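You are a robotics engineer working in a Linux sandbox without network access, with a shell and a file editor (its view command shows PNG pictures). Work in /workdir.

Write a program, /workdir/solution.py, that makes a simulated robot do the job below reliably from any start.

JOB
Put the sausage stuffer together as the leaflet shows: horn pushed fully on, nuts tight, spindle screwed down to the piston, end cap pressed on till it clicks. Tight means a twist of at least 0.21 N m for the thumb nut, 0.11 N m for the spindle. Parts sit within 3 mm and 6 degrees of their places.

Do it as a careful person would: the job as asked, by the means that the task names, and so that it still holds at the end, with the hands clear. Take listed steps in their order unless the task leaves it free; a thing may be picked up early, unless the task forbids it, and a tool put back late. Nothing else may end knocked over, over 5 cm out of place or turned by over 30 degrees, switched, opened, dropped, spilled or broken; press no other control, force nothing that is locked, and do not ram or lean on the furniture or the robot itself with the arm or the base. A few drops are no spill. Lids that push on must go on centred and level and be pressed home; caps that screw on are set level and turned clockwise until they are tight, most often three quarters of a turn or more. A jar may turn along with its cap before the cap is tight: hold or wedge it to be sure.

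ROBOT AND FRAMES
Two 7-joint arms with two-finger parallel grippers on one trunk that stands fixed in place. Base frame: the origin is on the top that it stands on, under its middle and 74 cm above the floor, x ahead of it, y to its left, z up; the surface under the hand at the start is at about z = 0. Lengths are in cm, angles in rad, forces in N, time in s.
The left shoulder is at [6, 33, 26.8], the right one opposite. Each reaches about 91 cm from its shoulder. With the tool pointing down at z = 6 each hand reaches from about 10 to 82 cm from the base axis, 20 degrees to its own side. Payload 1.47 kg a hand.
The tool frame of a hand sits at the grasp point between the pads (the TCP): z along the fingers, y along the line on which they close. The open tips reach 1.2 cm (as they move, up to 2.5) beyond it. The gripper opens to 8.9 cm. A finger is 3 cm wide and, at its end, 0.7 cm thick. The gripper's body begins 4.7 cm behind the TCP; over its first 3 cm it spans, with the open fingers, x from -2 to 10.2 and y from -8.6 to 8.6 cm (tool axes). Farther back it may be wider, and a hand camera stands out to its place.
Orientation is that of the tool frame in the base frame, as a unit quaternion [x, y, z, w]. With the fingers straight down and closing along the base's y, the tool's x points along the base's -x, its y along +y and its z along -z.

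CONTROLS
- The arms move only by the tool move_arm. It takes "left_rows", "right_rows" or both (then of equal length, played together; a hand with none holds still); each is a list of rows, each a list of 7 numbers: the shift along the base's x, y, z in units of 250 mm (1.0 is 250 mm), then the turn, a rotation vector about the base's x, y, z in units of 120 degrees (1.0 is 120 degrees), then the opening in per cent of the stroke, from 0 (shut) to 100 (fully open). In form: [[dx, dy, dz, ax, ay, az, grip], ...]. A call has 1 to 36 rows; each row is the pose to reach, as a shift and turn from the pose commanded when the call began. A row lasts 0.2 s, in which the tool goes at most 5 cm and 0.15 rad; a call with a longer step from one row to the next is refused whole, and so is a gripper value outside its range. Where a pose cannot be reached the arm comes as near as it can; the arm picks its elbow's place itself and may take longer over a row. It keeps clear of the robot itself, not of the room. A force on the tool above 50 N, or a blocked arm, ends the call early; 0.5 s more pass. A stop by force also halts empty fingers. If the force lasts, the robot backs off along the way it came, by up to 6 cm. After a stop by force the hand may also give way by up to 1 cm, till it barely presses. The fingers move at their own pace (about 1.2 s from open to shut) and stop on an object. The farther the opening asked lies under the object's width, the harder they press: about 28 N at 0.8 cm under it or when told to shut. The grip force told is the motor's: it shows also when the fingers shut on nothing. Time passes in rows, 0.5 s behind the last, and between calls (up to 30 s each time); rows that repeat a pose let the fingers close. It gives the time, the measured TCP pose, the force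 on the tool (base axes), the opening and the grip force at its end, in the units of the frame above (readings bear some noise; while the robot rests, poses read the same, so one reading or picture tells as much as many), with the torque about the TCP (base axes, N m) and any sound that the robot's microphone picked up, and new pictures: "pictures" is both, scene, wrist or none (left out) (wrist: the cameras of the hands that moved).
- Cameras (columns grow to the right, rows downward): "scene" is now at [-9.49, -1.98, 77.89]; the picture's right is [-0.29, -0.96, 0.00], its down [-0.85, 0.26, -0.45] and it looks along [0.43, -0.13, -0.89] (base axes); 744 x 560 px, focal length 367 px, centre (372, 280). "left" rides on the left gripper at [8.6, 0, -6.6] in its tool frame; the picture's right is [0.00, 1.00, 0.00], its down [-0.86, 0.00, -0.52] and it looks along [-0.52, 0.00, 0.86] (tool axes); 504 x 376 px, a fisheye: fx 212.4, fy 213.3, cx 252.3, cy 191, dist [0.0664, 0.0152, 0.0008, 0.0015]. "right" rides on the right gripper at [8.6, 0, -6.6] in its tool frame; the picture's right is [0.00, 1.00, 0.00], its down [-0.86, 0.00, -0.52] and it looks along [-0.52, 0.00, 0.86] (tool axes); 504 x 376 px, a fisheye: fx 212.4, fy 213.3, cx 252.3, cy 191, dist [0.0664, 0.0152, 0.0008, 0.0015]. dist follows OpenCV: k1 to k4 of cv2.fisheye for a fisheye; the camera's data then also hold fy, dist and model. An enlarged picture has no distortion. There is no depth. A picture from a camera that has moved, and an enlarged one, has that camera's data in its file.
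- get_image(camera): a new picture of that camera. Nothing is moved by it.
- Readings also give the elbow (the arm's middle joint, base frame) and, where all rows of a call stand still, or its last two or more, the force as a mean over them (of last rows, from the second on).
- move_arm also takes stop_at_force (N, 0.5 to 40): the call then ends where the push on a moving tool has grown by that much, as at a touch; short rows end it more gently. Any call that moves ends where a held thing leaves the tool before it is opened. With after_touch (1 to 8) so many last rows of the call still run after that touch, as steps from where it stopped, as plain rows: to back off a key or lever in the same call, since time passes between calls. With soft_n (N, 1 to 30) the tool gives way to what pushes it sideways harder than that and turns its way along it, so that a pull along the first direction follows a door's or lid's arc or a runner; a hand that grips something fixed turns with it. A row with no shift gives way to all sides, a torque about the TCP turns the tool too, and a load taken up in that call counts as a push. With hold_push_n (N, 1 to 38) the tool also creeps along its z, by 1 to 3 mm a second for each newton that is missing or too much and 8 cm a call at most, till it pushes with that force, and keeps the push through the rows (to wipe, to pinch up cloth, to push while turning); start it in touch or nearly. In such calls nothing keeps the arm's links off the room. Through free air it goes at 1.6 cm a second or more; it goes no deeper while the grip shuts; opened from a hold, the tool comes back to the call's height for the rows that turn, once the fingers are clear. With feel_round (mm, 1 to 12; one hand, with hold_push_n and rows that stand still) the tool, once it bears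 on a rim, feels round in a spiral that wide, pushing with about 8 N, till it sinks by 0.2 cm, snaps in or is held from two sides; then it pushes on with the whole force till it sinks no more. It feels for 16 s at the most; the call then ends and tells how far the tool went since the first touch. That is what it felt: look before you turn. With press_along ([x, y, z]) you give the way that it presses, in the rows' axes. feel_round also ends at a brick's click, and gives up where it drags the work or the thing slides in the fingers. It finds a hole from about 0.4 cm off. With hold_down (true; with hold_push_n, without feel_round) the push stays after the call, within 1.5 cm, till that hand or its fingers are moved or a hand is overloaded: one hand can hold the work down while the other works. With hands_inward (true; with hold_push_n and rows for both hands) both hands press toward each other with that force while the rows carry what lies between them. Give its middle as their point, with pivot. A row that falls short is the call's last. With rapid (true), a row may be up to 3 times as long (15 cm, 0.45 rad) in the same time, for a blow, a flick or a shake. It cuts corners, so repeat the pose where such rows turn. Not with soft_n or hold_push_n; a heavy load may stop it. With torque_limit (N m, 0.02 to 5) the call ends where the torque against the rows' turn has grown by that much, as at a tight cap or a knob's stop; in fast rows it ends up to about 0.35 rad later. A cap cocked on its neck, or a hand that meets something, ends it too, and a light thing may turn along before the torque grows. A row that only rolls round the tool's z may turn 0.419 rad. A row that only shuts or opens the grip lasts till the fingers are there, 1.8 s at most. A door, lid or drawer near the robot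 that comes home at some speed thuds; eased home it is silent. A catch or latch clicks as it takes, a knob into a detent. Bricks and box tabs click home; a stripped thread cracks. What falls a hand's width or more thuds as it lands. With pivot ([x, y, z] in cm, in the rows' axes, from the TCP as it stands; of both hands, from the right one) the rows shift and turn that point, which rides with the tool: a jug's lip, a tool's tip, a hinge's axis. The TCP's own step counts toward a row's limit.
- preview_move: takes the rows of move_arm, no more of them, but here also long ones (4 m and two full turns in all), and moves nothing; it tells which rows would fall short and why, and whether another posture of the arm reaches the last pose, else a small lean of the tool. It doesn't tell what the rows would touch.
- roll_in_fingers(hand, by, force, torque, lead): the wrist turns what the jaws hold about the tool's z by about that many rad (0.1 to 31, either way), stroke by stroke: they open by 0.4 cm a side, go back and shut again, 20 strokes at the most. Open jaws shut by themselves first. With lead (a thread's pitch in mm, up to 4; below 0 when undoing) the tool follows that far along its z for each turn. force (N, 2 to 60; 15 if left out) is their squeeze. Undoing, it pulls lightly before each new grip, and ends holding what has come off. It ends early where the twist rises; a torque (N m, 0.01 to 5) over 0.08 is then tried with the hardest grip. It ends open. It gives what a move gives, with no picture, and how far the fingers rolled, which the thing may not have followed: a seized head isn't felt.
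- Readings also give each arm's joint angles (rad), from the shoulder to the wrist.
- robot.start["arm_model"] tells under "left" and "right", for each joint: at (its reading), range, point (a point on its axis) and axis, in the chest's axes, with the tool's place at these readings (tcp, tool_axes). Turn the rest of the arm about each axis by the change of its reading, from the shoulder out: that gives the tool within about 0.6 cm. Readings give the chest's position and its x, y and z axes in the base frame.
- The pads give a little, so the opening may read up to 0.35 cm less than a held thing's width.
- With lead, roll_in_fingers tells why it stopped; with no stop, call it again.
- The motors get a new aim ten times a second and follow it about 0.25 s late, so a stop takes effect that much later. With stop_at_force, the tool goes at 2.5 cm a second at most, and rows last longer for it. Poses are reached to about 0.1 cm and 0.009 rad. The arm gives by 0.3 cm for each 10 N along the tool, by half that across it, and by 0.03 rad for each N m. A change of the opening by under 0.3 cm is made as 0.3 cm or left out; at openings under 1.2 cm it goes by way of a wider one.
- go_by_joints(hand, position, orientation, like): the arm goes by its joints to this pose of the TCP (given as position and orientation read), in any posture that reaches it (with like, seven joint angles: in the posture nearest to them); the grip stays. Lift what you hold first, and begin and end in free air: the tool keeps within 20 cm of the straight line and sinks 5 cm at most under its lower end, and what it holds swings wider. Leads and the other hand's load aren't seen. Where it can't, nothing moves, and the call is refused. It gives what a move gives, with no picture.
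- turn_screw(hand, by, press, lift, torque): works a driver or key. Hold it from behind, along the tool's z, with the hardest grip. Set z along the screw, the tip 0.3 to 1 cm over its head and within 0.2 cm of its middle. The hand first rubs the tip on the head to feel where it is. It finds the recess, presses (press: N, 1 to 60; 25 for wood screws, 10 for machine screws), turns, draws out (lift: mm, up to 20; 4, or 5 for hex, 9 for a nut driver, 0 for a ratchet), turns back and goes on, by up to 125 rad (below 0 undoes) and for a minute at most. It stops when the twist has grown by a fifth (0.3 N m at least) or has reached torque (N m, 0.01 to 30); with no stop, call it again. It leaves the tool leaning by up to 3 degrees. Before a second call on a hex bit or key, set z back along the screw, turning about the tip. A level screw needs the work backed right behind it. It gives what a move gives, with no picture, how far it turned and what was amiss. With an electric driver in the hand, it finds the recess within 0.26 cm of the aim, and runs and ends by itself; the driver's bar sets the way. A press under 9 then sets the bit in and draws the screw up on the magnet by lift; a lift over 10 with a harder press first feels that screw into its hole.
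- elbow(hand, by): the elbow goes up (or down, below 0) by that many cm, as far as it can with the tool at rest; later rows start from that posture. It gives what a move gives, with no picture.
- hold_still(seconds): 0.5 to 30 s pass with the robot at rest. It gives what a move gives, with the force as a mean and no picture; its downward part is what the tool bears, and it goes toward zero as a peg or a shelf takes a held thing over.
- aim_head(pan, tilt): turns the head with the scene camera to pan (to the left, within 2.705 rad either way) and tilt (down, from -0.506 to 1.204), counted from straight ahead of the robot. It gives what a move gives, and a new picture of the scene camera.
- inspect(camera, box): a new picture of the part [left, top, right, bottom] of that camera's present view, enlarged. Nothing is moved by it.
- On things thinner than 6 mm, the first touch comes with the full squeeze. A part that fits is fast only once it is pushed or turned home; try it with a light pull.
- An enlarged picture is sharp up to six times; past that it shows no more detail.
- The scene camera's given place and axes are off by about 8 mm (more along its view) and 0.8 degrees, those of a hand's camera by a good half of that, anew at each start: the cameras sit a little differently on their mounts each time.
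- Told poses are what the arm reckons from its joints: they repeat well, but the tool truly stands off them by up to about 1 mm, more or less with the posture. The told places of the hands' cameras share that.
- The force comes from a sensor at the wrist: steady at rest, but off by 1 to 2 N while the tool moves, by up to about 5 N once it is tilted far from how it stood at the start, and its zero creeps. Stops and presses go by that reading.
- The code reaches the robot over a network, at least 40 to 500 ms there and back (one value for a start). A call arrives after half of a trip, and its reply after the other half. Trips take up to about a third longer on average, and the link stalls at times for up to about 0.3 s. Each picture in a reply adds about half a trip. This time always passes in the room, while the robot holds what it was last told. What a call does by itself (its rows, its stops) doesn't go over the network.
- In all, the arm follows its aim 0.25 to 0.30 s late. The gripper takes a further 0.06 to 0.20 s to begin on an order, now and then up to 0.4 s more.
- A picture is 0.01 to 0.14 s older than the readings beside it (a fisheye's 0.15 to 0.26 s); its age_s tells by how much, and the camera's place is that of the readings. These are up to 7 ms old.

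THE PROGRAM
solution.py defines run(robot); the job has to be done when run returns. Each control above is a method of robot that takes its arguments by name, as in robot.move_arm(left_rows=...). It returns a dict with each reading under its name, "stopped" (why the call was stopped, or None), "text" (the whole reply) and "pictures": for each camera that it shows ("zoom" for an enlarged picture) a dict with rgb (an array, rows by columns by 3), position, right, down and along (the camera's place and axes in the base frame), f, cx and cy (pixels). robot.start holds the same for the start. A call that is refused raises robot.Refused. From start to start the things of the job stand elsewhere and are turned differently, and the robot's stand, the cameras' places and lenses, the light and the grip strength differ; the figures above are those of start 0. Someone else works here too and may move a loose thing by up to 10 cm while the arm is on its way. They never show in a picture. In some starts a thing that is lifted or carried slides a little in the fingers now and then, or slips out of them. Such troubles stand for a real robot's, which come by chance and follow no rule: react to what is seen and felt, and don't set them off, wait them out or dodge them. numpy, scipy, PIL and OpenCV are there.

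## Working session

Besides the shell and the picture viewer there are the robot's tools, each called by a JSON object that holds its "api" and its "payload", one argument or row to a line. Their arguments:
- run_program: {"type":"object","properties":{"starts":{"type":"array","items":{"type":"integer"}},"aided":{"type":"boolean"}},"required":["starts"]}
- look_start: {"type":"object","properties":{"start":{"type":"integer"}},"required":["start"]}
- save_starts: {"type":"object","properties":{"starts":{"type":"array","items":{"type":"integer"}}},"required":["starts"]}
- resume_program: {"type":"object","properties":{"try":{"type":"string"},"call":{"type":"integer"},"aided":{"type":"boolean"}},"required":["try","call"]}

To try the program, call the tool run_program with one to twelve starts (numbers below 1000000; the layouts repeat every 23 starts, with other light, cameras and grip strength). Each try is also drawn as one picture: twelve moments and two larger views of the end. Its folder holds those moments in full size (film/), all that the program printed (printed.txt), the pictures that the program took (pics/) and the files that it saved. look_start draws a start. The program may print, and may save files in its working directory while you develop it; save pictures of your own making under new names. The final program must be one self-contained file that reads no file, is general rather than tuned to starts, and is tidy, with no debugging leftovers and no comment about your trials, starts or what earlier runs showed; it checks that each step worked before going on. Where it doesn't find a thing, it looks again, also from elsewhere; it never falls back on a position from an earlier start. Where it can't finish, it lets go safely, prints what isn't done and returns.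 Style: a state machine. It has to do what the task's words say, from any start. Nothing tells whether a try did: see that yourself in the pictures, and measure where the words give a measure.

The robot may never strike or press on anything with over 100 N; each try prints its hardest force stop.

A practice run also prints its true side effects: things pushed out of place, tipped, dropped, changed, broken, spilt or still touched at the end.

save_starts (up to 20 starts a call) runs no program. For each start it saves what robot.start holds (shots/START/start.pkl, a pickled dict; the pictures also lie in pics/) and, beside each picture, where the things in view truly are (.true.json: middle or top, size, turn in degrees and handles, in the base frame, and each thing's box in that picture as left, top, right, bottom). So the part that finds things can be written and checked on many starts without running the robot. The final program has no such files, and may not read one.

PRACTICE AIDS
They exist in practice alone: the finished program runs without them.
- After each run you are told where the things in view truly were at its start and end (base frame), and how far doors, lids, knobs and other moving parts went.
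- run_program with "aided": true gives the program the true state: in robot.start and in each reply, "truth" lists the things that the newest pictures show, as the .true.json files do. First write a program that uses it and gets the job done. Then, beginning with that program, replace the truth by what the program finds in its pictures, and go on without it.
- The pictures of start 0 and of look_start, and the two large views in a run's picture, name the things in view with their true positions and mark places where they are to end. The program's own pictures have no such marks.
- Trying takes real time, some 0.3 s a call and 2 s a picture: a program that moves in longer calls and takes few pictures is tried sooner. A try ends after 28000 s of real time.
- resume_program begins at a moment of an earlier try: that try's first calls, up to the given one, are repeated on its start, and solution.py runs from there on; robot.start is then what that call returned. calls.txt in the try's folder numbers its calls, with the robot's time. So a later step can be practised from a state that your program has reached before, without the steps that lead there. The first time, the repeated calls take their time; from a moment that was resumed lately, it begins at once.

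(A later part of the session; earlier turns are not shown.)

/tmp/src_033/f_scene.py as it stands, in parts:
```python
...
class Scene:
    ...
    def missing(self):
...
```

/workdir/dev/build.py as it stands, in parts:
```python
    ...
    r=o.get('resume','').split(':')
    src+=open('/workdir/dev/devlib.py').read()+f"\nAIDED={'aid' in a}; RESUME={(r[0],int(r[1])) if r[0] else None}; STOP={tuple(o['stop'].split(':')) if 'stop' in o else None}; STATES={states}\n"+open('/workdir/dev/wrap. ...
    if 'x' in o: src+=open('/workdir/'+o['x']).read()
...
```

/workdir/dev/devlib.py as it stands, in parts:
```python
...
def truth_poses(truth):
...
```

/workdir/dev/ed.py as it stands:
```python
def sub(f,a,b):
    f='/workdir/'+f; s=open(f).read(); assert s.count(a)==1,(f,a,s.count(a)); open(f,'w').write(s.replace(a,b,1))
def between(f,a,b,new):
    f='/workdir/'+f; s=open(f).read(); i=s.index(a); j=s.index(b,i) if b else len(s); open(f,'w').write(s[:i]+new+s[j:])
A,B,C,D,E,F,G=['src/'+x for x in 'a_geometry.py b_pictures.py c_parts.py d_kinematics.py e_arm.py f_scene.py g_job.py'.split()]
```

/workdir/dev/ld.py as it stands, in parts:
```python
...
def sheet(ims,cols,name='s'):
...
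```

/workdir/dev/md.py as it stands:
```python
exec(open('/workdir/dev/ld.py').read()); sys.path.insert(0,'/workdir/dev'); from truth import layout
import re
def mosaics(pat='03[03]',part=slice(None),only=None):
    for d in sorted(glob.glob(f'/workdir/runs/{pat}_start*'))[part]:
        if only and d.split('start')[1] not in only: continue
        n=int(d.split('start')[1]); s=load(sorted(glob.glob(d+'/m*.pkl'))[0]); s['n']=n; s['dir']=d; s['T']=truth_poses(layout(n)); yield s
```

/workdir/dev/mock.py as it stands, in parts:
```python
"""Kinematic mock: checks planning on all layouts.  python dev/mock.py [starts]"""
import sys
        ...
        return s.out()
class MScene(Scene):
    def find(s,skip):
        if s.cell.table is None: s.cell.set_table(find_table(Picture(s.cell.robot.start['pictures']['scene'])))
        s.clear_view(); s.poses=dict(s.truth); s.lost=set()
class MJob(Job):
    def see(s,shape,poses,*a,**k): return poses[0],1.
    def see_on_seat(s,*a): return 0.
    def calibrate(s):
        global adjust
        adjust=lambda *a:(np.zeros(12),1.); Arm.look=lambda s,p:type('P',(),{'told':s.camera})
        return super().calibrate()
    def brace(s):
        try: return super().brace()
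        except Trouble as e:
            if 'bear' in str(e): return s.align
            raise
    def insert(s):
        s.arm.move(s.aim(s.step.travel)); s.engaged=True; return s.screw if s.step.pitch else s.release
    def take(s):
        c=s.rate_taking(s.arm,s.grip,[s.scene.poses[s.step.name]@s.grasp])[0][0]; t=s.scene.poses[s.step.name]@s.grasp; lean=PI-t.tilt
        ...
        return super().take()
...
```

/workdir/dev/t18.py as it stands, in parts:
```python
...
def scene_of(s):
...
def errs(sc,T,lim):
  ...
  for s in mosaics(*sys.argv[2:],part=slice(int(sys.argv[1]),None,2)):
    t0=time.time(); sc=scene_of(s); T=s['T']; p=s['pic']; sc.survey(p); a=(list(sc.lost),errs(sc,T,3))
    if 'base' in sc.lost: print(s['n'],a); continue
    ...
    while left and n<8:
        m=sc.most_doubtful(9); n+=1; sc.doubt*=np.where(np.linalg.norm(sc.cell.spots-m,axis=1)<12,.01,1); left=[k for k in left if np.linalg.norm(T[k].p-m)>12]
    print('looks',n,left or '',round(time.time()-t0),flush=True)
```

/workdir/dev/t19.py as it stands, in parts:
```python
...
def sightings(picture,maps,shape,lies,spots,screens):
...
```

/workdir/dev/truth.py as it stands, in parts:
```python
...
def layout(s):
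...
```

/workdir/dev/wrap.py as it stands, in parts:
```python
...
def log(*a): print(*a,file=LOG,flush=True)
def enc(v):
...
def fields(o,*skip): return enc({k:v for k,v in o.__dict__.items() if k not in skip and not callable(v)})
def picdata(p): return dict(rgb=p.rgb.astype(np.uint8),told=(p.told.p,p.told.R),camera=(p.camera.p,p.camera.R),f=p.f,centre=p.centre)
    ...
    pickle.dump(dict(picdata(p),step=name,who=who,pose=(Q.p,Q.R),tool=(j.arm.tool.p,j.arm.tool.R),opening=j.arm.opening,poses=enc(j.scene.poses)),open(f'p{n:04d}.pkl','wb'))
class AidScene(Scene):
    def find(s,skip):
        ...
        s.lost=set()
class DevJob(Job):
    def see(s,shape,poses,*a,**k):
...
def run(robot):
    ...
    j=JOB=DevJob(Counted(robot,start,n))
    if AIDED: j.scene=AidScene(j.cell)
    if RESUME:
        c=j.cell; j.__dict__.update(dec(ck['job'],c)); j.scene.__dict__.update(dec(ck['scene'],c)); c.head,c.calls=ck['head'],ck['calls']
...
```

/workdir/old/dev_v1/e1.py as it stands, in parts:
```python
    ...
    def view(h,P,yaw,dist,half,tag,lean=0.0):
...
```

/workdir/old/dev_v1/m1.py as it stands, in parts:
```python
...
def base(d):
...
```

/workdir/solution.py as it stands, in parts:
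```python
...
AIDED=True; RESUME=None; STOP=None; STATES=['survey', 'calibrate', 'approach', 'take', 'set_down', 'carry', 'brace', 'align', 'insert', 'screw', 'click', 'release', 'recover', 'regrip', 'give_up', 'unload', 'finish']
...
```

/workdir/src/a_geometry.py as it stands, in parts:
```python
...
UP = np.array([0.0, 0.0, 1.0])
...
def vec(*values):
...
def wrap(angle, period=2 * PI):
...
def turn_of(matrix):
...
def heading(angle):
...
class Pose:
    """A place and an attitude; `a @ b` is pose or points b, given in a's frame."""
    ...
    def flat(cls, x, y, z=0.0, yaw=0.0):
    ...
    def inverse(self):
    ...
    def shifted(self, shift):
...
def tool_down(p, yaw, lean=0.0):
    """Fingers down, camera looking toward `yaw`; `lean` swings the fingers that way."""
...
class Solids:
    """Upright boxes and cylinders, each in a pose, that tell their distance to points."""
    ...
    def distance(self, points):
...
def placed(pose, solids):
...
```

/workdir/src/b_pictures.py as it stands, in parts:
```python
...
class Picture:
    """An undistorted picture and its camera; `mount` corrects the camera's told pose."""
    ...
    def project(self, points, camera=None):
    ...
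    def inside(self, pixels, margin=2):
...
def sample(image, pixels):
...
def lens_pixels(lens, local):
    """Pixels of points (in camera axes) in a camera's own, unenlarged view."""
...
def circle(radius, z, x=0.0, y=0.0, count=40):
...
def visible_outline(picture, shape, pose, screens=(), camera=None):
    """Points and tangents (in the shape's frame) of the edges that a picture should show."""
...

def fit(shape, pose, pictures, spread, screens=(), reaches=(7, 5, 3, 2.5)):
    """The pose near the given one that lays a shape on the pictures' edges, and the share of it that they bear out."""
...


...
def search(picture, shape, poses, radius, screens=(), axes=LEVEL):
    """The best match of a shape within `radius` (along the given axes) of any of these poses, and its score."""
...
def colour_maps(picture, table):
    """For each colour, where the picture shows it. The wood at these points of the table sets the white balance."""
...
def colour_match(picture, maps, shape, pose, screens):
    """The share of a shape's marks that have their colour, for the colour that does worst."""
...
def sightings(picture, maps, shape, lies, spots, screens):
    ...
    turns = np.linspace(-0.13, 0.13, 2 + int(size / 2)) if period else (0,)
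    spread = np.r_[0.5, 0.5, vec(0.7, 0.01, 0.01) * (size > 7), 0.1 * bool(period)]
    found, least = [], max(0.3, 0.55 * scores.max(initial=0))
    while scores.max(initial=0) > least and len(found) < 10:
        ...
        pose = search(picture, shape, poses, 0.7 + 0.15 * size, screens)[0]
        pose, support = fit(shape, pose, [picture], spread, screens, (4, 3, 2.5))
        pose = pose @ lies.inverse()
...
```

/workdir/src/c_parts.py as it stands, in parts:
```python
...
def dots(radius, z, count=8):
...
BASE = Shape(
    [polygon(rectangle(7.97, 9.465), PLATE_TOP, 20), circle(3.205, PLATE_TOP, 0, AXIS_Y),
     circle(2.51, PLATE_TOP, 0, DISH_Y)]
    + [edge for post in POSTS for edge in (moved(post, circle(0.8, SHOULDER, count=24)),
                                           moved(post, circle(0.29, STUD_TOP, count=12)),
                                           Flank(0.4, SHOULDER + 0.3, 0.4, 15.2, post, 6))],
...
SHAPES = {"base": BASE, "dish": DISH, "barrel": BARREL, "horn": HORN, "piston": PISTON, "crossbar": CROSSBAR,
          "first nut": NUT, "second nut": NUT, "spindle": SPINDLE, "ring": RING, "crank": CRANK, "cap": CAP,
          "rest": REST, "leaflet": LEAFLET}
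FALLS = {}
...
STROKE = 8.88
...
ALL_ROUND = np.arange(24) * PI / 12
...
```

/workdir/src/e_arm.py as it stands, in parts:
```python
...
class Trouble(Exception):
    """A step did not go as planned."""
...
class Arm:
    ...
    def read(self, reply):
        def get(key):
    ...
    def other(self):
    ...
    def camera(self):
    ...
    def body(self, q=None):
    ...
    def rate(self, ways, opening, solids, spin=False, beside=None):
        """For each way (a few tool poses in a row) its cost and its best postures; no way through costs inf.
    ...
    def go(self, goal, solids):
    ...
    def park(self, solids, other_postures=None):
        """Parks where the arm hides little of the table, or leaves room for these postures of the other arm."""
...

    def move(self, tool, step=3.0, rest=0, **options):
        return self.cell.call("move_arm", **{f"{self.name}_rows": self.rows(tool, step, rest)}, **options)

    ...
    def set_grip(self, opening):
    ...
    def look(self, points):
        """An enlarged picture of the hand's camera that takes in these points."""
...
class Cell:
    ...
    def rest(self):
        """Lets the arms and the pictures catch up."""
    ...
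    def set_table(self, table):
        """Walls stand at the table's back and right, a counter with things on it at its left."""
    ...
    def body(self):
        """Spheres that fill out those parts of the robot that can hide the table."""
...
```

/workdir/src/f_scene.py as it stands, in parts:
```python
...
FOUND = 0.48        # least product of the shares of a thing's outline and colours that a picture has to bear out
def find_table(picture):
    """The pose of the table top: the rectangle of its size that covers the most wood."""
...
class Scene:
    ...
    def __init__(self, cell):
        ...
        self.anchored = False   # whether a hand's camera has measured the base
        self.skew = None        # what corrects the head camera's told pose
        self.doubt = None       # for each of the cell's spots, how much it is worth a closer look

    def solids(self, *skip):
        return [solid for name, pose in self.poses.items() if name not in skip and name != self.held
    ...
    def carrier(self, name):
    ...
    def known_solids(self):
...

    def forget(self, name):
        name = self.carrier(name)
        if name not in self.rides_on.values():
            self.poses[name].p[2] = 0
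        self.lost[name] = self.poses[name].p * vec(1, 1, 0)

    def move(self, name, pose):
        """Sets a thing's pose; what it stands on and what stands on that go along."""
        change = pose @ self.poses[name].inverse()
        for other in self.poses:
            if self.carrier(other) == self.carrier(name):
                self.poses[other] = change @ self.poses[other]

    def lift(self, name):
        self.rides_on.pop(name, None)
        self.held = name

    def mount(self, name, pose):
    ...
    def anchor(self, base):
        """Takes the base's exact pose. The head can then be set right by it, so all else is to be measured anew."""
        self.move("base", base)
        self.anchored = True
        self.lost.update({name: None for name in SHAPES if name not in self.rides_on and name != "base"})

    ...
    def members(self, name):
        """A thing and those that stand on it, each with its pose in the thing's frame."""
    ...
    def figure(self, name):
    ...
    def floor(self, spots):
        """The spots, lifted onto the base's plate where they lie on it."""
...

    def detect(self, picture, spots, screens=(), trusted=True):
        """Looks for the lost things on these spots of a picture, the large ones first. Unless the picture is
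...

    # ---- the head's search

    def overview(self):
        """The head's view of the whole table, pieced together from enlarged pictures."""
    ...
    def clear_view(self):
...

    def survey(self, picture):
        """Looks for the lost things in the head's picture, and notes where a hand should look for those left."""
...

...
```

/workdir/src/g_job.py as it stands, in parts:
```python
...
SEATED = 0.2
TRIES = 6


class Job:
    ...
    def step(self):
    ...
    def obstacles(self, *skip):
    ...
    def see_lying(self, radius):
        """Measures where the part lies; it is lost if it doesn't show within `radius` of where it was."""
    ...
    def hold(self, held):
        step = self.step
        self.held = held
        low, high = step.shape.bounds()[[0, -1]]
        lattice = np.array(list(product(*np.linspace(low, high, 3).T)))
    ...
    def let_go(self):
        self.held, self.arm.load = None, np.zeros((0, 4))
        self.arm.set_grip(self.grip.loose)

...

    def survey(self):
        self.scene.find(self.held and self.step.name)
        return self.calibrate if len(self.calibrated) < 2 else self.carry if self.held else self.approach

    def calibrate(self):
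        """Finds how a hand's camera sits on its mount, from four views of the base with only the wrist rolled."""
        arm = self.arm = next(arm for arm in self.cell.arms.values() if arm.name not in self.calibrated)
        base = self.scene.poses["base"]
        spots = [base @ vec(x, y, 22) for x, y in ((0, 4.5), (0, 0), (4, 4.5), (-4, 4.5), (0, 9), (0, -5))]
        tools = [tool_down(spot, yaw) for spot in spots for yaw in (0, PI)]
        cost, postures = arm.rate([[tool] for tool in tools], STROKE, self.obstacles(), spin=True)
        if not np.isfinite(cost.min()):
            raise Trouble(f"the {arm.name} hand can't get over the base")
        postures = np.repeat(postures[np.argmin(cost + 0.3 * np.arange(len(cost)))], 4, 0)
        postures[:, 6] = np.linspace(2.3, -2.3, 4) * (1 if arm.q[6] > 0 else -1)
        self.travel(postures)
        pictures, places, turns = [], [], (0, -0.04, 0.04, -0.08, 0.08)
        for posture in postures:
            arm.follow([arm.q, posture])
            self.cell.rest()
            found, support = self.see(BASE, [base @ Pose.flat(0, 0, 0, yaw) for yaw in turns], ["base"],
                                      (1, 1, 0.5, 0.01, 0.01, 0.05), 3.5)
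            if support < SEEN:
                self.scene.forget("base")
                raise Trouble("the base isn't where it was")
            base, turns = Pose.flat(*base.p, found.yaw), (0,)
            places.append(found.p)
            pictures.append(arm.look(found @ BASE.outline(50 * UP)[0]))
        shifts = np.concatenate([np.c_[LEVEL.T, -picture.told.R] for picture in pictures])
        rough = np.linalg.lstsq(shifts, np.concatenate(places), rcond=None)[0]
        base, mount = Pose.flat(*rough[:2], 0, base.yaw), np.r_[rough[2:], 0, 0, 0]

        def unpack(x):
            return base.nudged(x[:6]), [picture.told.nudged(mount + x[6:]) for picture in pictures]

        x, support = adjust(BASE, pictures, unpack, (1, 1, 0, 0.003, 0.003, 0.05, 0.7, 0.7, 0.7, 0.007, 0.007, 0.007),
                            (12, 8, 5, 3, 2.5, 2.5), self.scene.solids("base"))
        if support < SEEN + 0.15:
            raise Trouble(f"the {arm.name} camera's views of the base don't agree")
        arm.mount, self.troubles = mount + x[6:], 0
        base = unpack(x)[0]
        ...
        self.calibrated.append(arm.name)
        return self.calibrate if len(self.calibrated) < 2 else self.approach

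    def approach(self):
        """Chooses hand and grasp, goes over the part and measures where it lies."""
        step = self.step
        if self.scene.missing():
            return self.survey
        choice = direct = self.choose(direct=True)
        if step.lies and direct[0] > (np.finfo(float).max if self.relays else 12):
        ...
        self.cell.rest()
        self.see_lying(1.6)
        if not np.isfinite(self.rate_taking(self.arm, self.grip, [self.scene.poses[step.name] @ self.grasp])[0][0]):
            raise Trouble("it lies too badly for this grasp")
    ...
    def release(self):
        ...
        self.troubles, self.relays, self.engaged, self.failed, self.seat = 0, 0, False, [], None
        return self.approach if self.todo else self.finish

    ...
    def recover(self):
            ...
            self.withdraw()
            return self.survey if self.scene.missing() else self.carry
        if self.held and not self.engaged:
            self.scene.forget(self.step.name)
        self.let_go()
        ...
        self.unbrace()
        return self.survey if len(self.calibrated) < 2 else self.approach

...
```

View /workdir/pics/s.png

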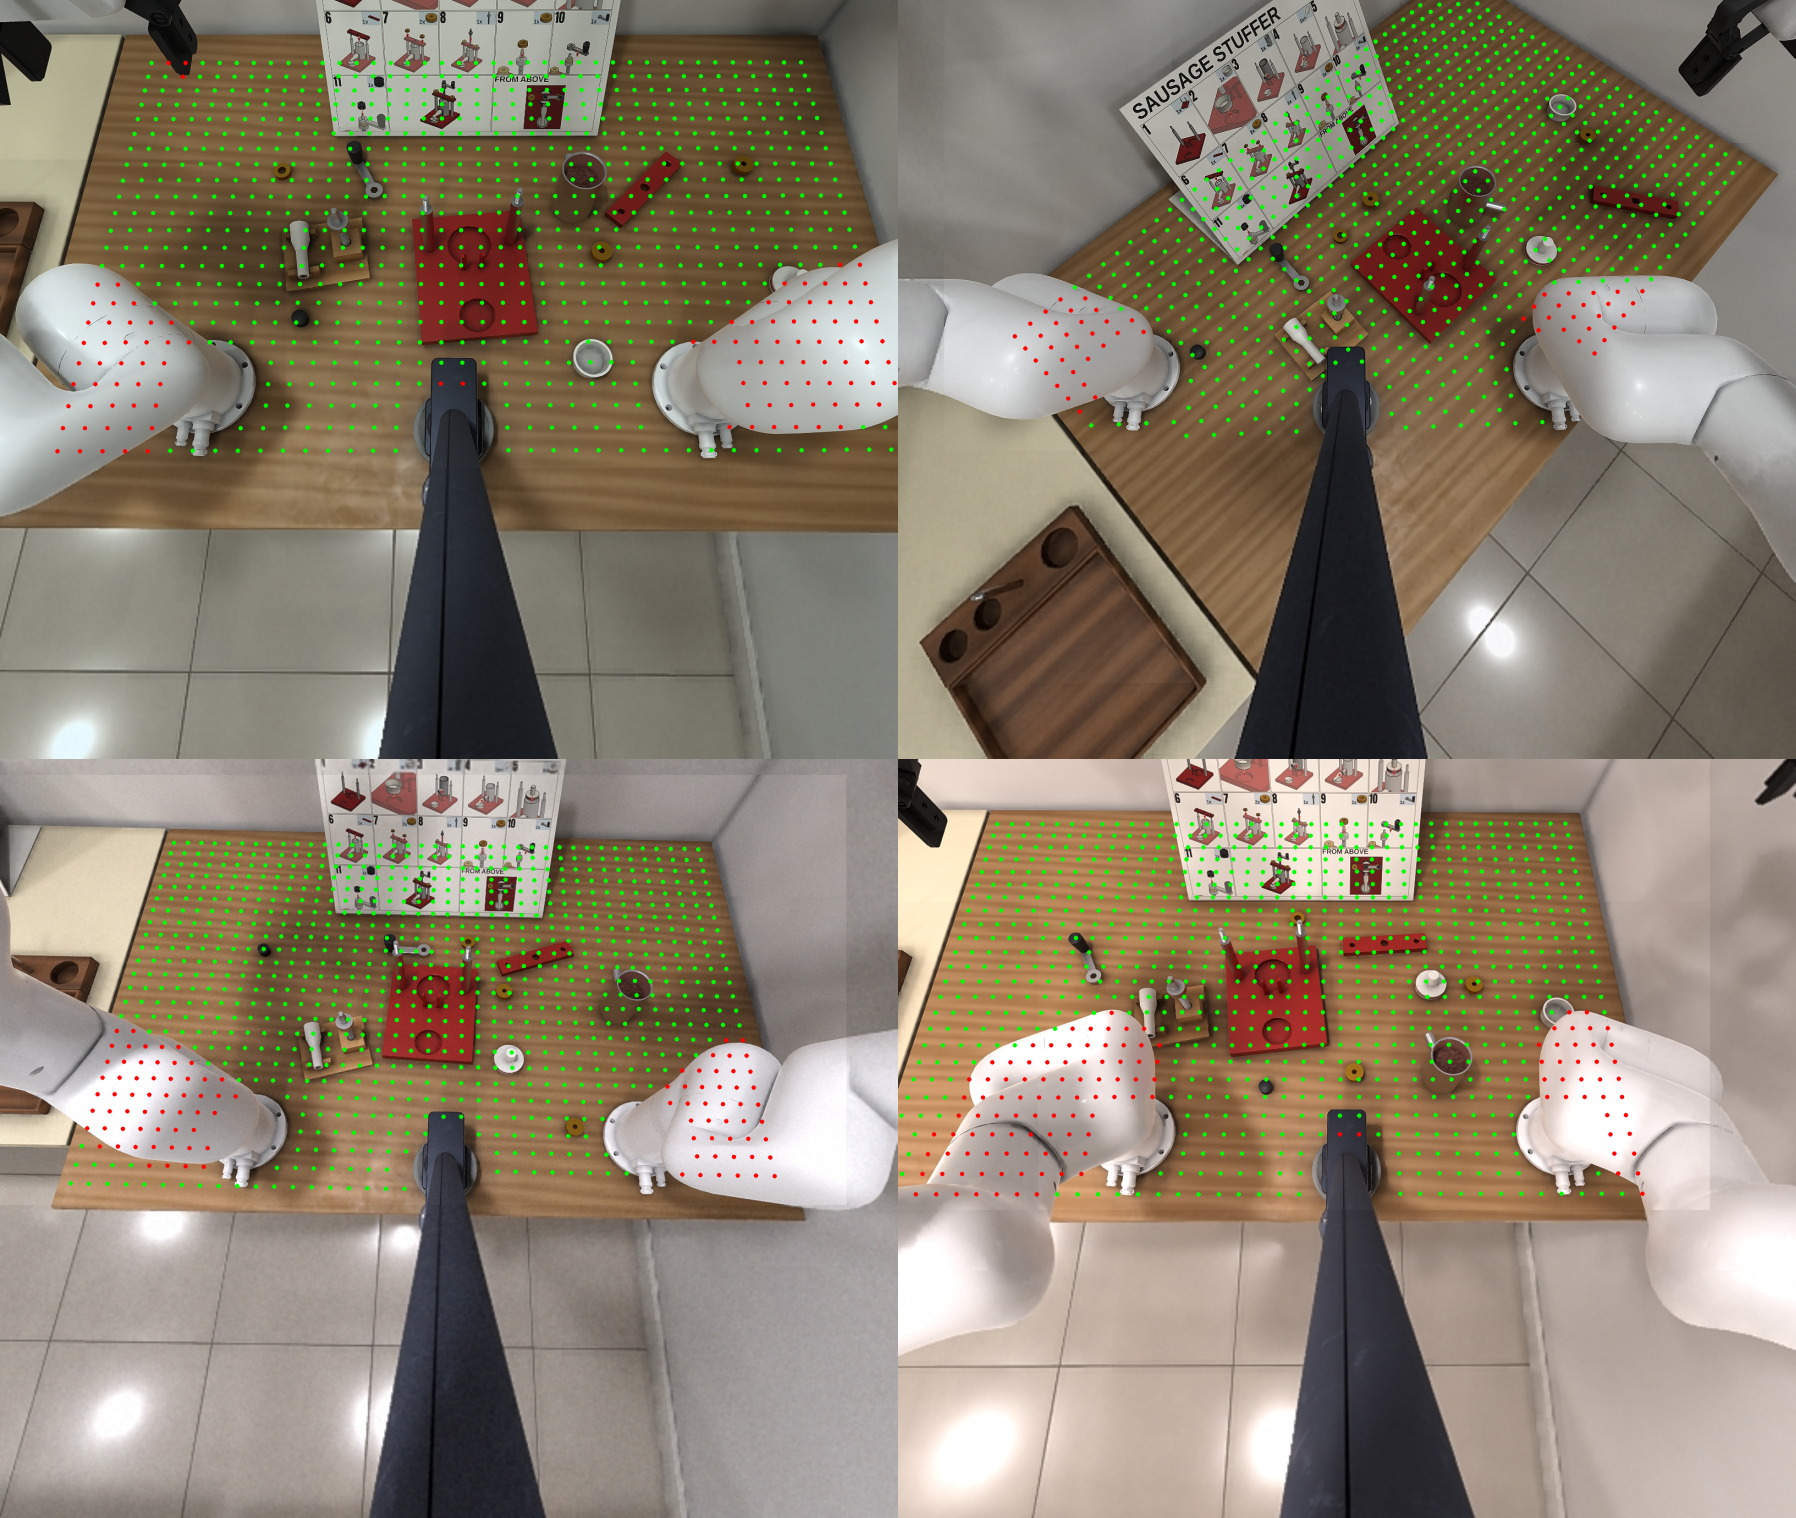

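```bash
cd /workdir; export OMP_NUM_THREADS=1; cat > dev/t21.py <<'EOF'
exec(open('/workdir/dev/t18.py').read().split("if __name__")[0])
ims=[]
for s in mosaics(only=sys.argv[1:]):
    sc=scene_of(s); p=s['pic']; base=s['T']['base']
    seen = search(p, BASE, [base @ Pose.flat(0, 0, 0, yaw) for yaw in (0, -0.02, 0.02, -0.04, 0.04)], 4.0)[0]
    for r in ((7,5,3,2.5),(10,7,5,4,3,2.5)):
        Q, support = fit(BASE, seen, [p], (1, 1, 1, 0.015, 0.015, 0.03),reaches=r); d=base.inverse()@Q
        print(s['n'],round(support,2),(base.inverse()@seen).p.round(1),d.p.round(1),np.degrees(turn_of(d.R)).round(1))
    im=dots(p,BASE,Q); c=p.project(Q@vec(0,0,4)).astype(int); ims.append(cv2.resize(im[c[1]-190:c[1]+190,c[0]-170:c[0]+170],None,fx=1.5,fy=1.5))
sheet(ims,3)
EOF
python dev/t21.py 108 105 121
```

```text
105 0.73 [0.7 2.7 0. ] [0.5 1.1 2.4] [ 0.8  0.5 -0.8]
105 0.74 [0.7 2.7 0. ] [0.5 1.1 2.4] [ 0.9  0.5 -0.8]
108 0.74 [0.7 1.  0. ] [ 0.7 -0.1  2.2] [ 0.3 -0.1 -0.8]
108 0.74 [0.7 1.  0. ] [ 0.7 -0.1  2.2] [ 0.3 -0.1 -0.8]
121 0.55 [ 0.8 -1.7  0. ] [ 0.8 -1.7  0.1] [ 0.1  0.1 -0.1]
121 0.76 [ 0.8 -1.7  0. ] [ 0.5 -0.5 -1.7] [-0.4 -0.3 -0. ]
```

View /workdir/pics/s.png

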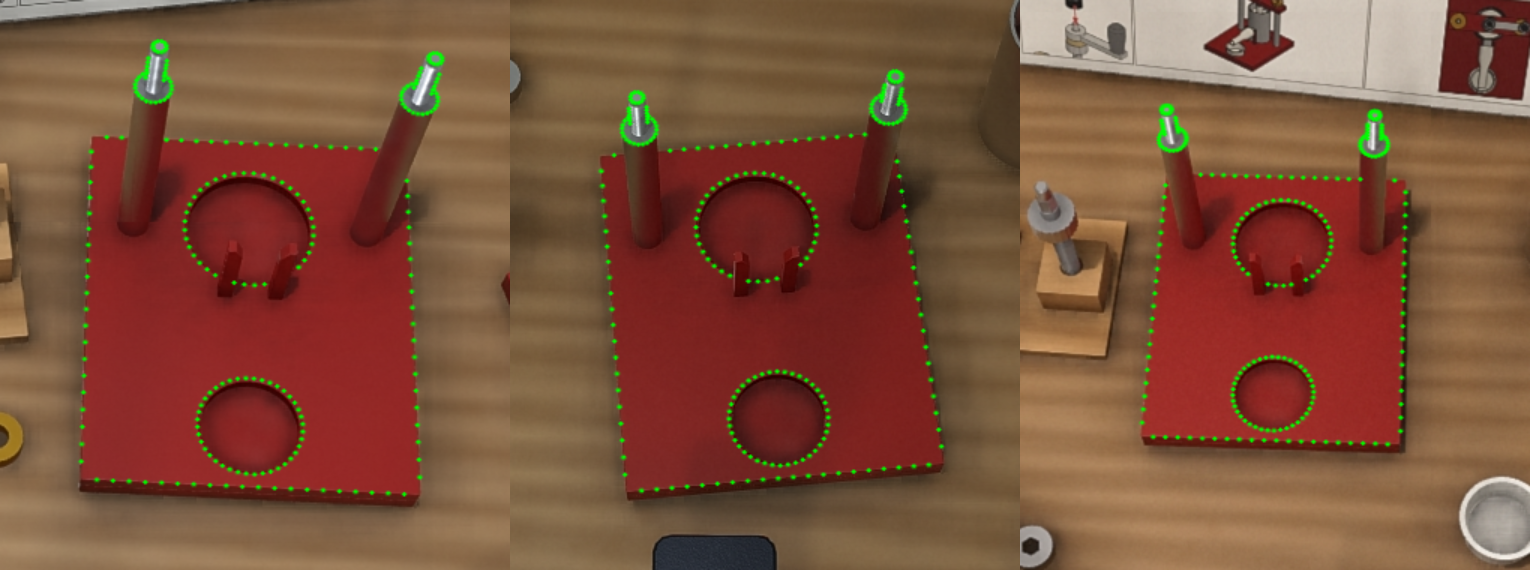

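```bash
cd /workdir; export OMP_NUM_THREADS=1; python - <<'EOF'
exec(open('dev/ed.py').read())
sub(B,'''    spread = np.r_[0.5, 0.5, vec(0.7, 0.01, 0.01) * (size > 7), 0.1 * bool(period)]
''','''    large = size > 9        # enough to show how far the camera is off its told height and tilt
    spread = np.r_[0.5 + large, 0.5 + large, vec(1.2, 0.012, 0.012) * large, 0.1 * bool(period)]
''')
sub(B,"spread, screens, (4, 3, 2.5))","spread, screens, WIDE if large else WIDE[3:])")
sub(B,'''def fit(shape, pose,''','''WIDE = 10, 7, 5, 4, 3, 2.5      # pixels within which edges are sought, round after round, from a rough guess


def fit(shape, pose,''')
sub(F,'''        self.skew = None        # what''','''        self.skew = Pose()      # what''')
sub(F,'''        self.doubt = None       # for each of the cell's spots, how much it is worth a closer look
''','''        self.doubt = None       # for each of the cell's spots, how much it is worth a closer look
        self.looks = 0          # since a thing was last lost
''')
between(F,"    def forget(self","    def move(self",'''    def forget(self, name):
        """A thing isn't where it should be; it is most likely near there."""
        name = self.carrier(name)
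        self.move(name, self.poses[name].shifted(-self.poses[name].p * UP))
        self.lost[name], self.looks = self.poses[name].p, 0
        self.doubt = 1e-6 + self.nearness(self.lost[name], 8)

    def nearness(self, place, radius):
        return 1 / (1 + (np.linalg.norm(self.cell.spots - place, axis=-1) / radius) ** 6)

''')
sub(F,'''    def lift(self, name):
        self.rides_on.pop(name, None)
        self.held = name
''','''    def lift(self, name):
        self.rides_on.pop(name, None)
''')
sub(F,'''        self.anchored = True
''','''        self.anchored, self.looks = True, 0
''')
between(F,"    def detect(self","    # ---- the head's search",'''    def detect(self, picture, maps, spots, names, screens=(), close=False):
        """Looks for those of these things that are lost, on these spots of a picture. Unless it is a `close` one,
        a thing doesn't count at the very place where a close look has missed it."""
        screens, before = list(screens), len(self.lost)
        level, sighted = self.floor(spots), []
        level = level[~self.hidden(picture, level + 0.5 * UP, screens, -1.0)]
        for name in [name for name in names if name in self.lost]:
            shape, others = self.figure(name), self.known_solids() + screens
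            for lies in [Pose()] + FALLS.get(name, []) * (self.lost[name] is not None):
                sighted += [(support * colour_match(picture, maps, shape, pose, others), name, pose, support)
                            for pose, support in sightings(picture, maps, shape, lies, level, others)]
        for score, name, pose, support in sorted(sighted, key=lambda sighting: -sighting[0]):
            if name not in self.lost or score < FOUND:
                continue
            shape, others = self.figure(name), self.known_solids()
            missed = not close and self.lost[name] is not None and np.linalg.norm(pose.p - self.lost[name]) < 1
            if (not missed and Solids(others).distance(Solids(placed(pose, shape.solids)).centre).min() > 0.1
                    and support * colour_match(picture, maps, shape, pose, others + screens) > FOUND):
                self.poses.update({other: pose @ own for other, own in self.members(name).items()})
                del self.lost[name]
        if len(self.lost) < before and self.lost.keys() & set(names):
            self.detect(picture, maps, spots, names, screens, close)

''')
between(F,"    def survey(self",None,'''    def set_head_right(self, picture):
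        """Corrects the head camera's pose so that the bare base shows where it is."""
        base = self.poses["base"]
        seen = search(picture, BASE, [base @ Pose.flat(0, 0, 0, yaw) for yaw in (0, -0.02, 0.02, -0.04, 0.04)], 4.0)[0]
        seen, support = fit(BASE, seen, [picture], (1, 1, 1.2, 0.012, 0.012, 0.03), reaches=WIDE)
        if support > FOUND:
            self.skew = base @ seen.inverse() @ self.skew
            picture.camera = self.skew @ picture.told

    def survey(self, picture):
        """Looks for the lost things in the head's picture, and notes where a hand should look for those left."""
        cell, spots = self.cell, self.cell.patches.reshape(-1, 3)
        picture.camera = self.skew @ picture.told
        maps = colour_maps(picture, cell.spots)
        self.detect(picture, maps, spots, ["base"])
        if "base" not in self.lost and "base" not in self.rides_on.values():
            self.set_head_right(picture)
        self.detect(picture, maps, spots, ["leaflet"])
        if not self.anchored:
            return
        self.detect(picture, maps, spots, SHAPES)
        hidden = self.hidden(picture, spots, [], 1.0).reshape(len(cell.spots), -1)
        strange = (sample(maps["wood"], picture.project(cell.patches)) < 0.3) & ~hidden
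        self.doubt = 0.03 + hidden.mean(1) + 20 * np.minimum(strange.mean(1), 0.3)
        self.doubt *= (1e-3 + self.nearness(self.poses["base"].p, 40)) * (
            1e-3 + (Solids(self.known_solids()).distance(cell.spots + 2.5 * UP) > 0))
        for place in self.lost.values():
            if place is not None:
                self.doubt *= 1 + 30 * self.nearness(place, 12)

    # ---- a hand's search

    def most_doubtful(self):
        """The middle of the patch of table that is most worth a closer look."""
        spots = self.cell.spots
        nearness = self.nearness(spots[:, None], 9)
        weights = self.doubt * nearness[(nearness @ self.doubt).argmax()]
        return weights @ spots / weights.sum()

    def examine(self, picture, screens):
        """Looks for the lost things in a hand's picture."""
        cell = self.cell
        pixels = picture.project(cell.spots)
        spots = cell.patches[picture.inside(pixels)].reshape(-1, 3)
        if len(spots):
            self.detect(picture, colour_maps(picture, spots[::7]), spots, SHAPES, screens, close=True)
        shown = ~self.hidden(picture, cell.spots, screens, 1.0) & picture.inside(pixels, 60)
        self.doubt *= np.where(shown, 0.1, 1.0)
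''')
sub(G,"TRIES = 6\n","TRIES = 6\nLOOKS = 22\n")
sub(G,'''        self.held = held
        low,''','''        self.held, self.scene.held = held, step.name
        low,''')
sub(G,'''        self.held, self.arm.load = None, np.zeros((0, 4))
''','''        self.held = self.scene.held = None
        self.arm.load = np.zeros((0, 4))
''')
between(G,"    def survey(self)","    def calibrate",'''    def survey(self):
        """Looks over the whole table with the head."""
        scene = self.scene
        scene.looks += 1
        scene.clear_view()
        scene.survey(scene.overview())
        if len(self.calibrated) == 2:
            return self.seek
        if scene.lost.keys() & {"base", "leaflet"}:
            raise Trouble("the base and the leaflet don't both show")
        return self.calibrate

    def seek(self):
        """Goes on looking, by turns with the hands and the head, as long as something is lost."""
        scene = self.scene
        if scene.lost and scene.looks < LOOKS:
            return self.survey if scene.looks % 8 == 1 or scene.doubt is None else self.hunt
        if scene.lost.keys() & {"base", scene.carrier(self.step.name)}:
            print("Not found: " + ", ".join(scene.lost))
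            return self.give_up
        return self.carry if self.held else self.approach

    def hunt(self):
        """Takes a free hand's camera over the most doubtful patch of the table."""
        scene, target = self.scene, self.scene.most_doubtful()
        scene.looks += 1
        scene.doubt *= 1 - 0.6 * scene.nearness(target, 9)
        offsets = [vec(0, 0, 0)] + [out * heading(angle) for out in (7, 13) for angle in ALL_ROUND[::3]]
        tools = [tool_down(target + offset + height * UP, yaw) @ Pose((-4, 0, 0))
                 for offset in offsets for yaw in ALL_ROUND[::4] for height in (26, 34)]
        views = []
        for arm in self.cell.arms.values():
            if not len(arm.load):
                cost, postures = arm.rate([[tool] for tool in tools], STROKE, self.obstacles())
                cost += [0.4 * np.linalg.norm(tool @ vec(4, 0, 26) - target) + 0.5 * np.linalg.norm(
                    lens_pixels(arm.lens, (tool @ arm.eye).inverse() @ target[None]) - (252, 120)) / 20 for tool in tools]
                views.append((cost.min(), arm, postures[cost.argmin()]))
        cost, arm, postures = min(views, key=lambda view: view[0])
        if np.isfinite(cost):
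            arm.set_grip(STROKE)
            arm.other.park(self.obstacles(), postures)
            arm.go(postures[0], self.obstacles())
            self.cell.rest()
            scene.examine(arm.look(target + np.r_[dots(15, 0), dots(10, 10)]), arm.screens())
        return self.seek

''')
sub(G,"        return self.calibrate if len(self.calibrated) < 2 else self.approach\n\n    def approach","        return self.calibrate if len(self.calibrated) < 2 else self.survey\n\n    def approach")
sub(G,'''        if self.scene.missing():
            return self.survey
        choice''','''        choice''')
sub(G,"        self.see_lying(1.6)\n","        self.see_lying(2.0)\n")
sub(G,'''        return self.approach if self.todo else self.finish''','''        return self.seek if self.todo else self.finish''')
sub(G,'''            return self.survey if self.scene.missing() else self.carry
        if self.held and not self.engaged:
''','''            return self.seek
        if self.held and not self.engaged:
            self.hold(self.held)
''')
sub(G,"        return self.survey if len(self.calibrated) < 2 else self.approach","        return self.survey if len(self.calibrated) < 2 else self.seek")
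sub(F,'''        self.move("base", base)
        self.anchored, self.looks = True, 0
        self.lost.update({name: None for name in SHAPES if name not in self.rides_on and name != "base"})''','''        self.move("base", base)
        self.anchored, self.doubt = True, None
        self.lost["leaflet"] = None''')
sub(F,"The head can then be set right by it, so all else is to be measured anew.","The head can then be set right by it, and the leaflet be measured anew.")
sub(F,'''        self.doubt = 1e-6 + self.nearness(self.lost[name], 8)''','''        self.doubt = 1e-6 + self.nearness(self.lost[name], 8)''')
sub('dev/t18.py',"m=sc.most_doubtful(9)","m=sc.most_doubtful()")
sub('dev/t18.py',"a=(list(sc.lost),errs(sc,T,3))","a=([k for k in sc.lost if k in('base','leaflet')],errs(sc,T,2))")
EOF
(timeout 550 python dev/t18.py 0 > /tmp/o1 2>&1 &  timeout 550 python dev/t18.py 1 > /tmp/o2 2>&1; wait); cat /tmp/o1 /tmp/o2 | cut -c1-200
```

```text
100 first  skew lost ['crank', 'rest'] err ['leaflet 0.7/0'] looks 1  22
102 first  skew lost [] err ['leaflet 0.9/0'] looks 0  17
104 first ([], ['base 2.3/0', 'leaflet 2.8/0']) skew lost ['dish', 'second nut'] err ['leaflet 0.7/0'] looks 3  16
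106 first  skew lost ['dish', 'rest'] err ['leaflet 0.8/1'] looks 3  22
108 first  skew lost ['barrel', 'piston'] err ['leaflet 0.9/1'] looks 4  19
110 first  skew lost ['rest'] err ['leaflet 0.5/0', 'barrel 0.0/7'] looks 1  20
112 first  skew lost ['dish'] err ['leaflet 0.7/1'] looks 8 ['dish'] 17
114 first  skew lost ['ring'] err [] looks 2  16
116 first  skew lost ['piston'] err ['leaflet 0.6/2'] looks 2  18
118 first  skew lost ['barrel', 'piston', 'ring'] err ['leaflet 0.7/1'] looks 3  20
120 first  skew lost ['second nut', 'cap', 'rest'] err ['leaflet 0.7/0'] looks 6  20
122 first  skew lost ['rest'] err ['leaflet 0.8/0'] looks 1  20
101 first  skew lost [] err ['leaflet 0.8/0'] looks 0  18
103 first  skew lost ['dish', 'barrel'] err ['leaflet 0.8/2'] looks 5  19
105 first ([], ['leaflet 2.1/2']) skew lost ['dish', 'second nut'] err ['leaflet 0.7/1'] looks 8  18
107 first  skew lost [] err ['leaflet 0.8/0'] looks 0  17
109 first  skew lost ['piston'] err ['leaflet 0.8/0'] looks 6  19
111 first  skew lost [] err [] looks 0  16
113 first  skew lost [] err ['leaflet 0.7/0'] looks 0  17
115 first  skew lost ['barrel', 'piston'] err ['leaflet 0.7/0'] looks 6  18
117 first  skew lost ['crank', 'rest'] err ['leaflet 0.8/0'] looks 3  22
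119 first  skew lost [] err ['leaflet 0.7/1'] looks 0  17
121 first  skew lost ['barrel', 'crank'] err ['leaflet 0.7/0'] looks 2  18
123 first ([], ['base 2.0/0', 'leaflet 2.7/0']) skew lost ['rest'] err ['leaflet 0.7/0'] looks 1  20
```

```bash
cd /workdir; export OMP_NUM_THREADS=1; python - <<'EOF'
exec(open('dev/ed.py').read())
between('dev/wrap.py',"class AidScene","class DevJob",'''class DevScene(Scene):
    def note(s,pic,kind,before):
        r=s.cell.robot; new=[k for k in before if k not in s.lost]
        log(f"   #{r.n} {kind} found",{k:(*s.poses[k].p.round(1).tolist(),int(np.degrees(s.poses[k].yaw)),int(np.degrees(s.poses[k].tilt))) for k in new},'lost',list(s.lost))
        im=pic.rgb[:,:,::-1].astype(np.uint8).copy()
        for k in new:
            for u in pic.project(s.poses[k]@visible_outline(pic,s.figure(k),s.poses[k])[0]): cv2.circle(im,tuple(int(v) for v in np.round(u*16)),16,(0,255,0),-1,cv2.LINE_AA,4)
        cv2.imwrite(f"v{r.n:04d}_{kind}.jpg",im,[1,90])
        pickle.dump(dict(picdata(pic),q={h:a.q for h,a in s.cell.arms.items()},table=enc(s.cell.table),scene=fields(s,'cell'),before=before,tools={h:enc(a.tool) for h,a in s.cell.arms.items()}),open(f'{kind[0] if kind=="hunt" else "m"}{r.n:04d}.pkl','wb'))
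    def survey(s,pic): b=dict(s.lost); super().survey(pic); s.note(pic,'survey',b)
    def examine(s,pic,scr): b=dict(s.lost); super().examine(pic,scr); s.note(pic,'hunt',b)
''')
sub('dev/wrap.py',"    if AIDED: j.scene=AidScene(j.cell)\n","    j.scene=DevScene(j.cell)\n")
between('dev/mock.py',"class MScene","class MJob",'''class MScene(Scene):
    def clear_view(s):
        if s.cell.table is None: s.cell.set_table(find_table(Picture(s.cell.robot.start['pictures']['scene'])))
        super().clear_view()
    def overview(s): pass
    def survey(s,p):
        if not s.poses: s.poses=dict(s.truth)
        b=s.cell.body(); feet=[a.chain.foot for a in s.cell.arms.values()]
        s.lost={k:None for k in s.lost if k not in('base','leaflet') and (not s.anchored or min(np.linalg.norm(s.truth[k].p-f) for f in feet)<20)}
        s.doubt=1e-6+sum(s.nearness(s.truth[k].p,3) for k in s.lost)
    def examine(s,p,scr):
        a=s.looker; px=lens_pixels(a.lens,a.camera.inverse()@np.array([s.truth[k].p for k in s.lost])); 
        for k,u in zip(list(s.lost),px):
            if np.linalg.norm(s.truth[k].p-s.target)<12: print('   hunt',k,a.name,'px',u.round(),'dist',np.linalg.norm(a.camera.p-s.truth[k].p).round(),'hidden',hidden(s.truth[k].p[None]+UP,a.camera.p,scr)); del s.lost[k]
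        s.doubt=1e-6+sum(s.nearness(s.truth[k].p,3) for k in s.lost)
    def most_doubtful(s): s.target=super().most_doubtful(); return s.target
''')
sub('dev/mock.py',"Arm.look=lambda s,p:type('P',(),{'told':s.camera})","Arm.look=lambda a,p:(setattr(s.scene,'looker',a),type('P',(),{'told':a.camera}))[1]")
EOF
python - <<'EOF'
exec(open('/workdir/dev/md.py').read())
D=np.array([[np.linalg.norm(P.p[:2]-T['base'].p[:2]) for k,P in T.items()] for T in [truth_poses(layout(n)) for n in range(23)]])
print(np.sort(D.ravel())[::-1][:40].round())
EOF
timeout 500 python dev/mock.py 20 3 2>&1 | cut -c1-200
```

```text
[51. 48. 48. 48. 47. 46. 46. 45. 45. 45. 45. 45. 45. 45. 44. 44. 44. 44. 44. 44. 44. 43. 42. 42. 42. 41. 41. 41. 41. 40. 40. 40. 40. 39. 39. 39. 39. 38. 38. 38.]
== 20
   hunt rest left px [252. 104.] dist 33.0 hidden [False]
   hunt dish right px [252.  98.] dist 41.0 hidden [False]
   hunt second nut right px [251.  98.] dist 41.0 hidden [False]
The stuffer is put together.
   20 dish:r/0.65 [put c5] dish:r barrel:r horn:r [put cinf] horn:r/0.29 piston:l crossb:l first :l second:r/0.65 [put c9] second:r spindl:r ring:r crank:r/0.35 crank:r cap:l legs 105 cpu 34
== 3
   hunt piston right px [253. 105.] dist 33.0 hidden [False]
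The stuffer is put together.
   3 dish:r [put cinf] dish:l barrel:r horn:r [put cinf] horn:r/0.29 [put c11] piston:r/0.35 piston:r crossb:r(c4) crossb:r first :r second:r spindl:r ring:r crank:r cap:r legs 92 cpu 25
```

```bash
cd /workdir; sed -i 's/self.nearness(self.poses\["base"\].p, 40)/self.nearness(self.poses["base"].p, 50)/' src/f_scene.py; python dev/build.py dev
```

```text
2045 lines
```

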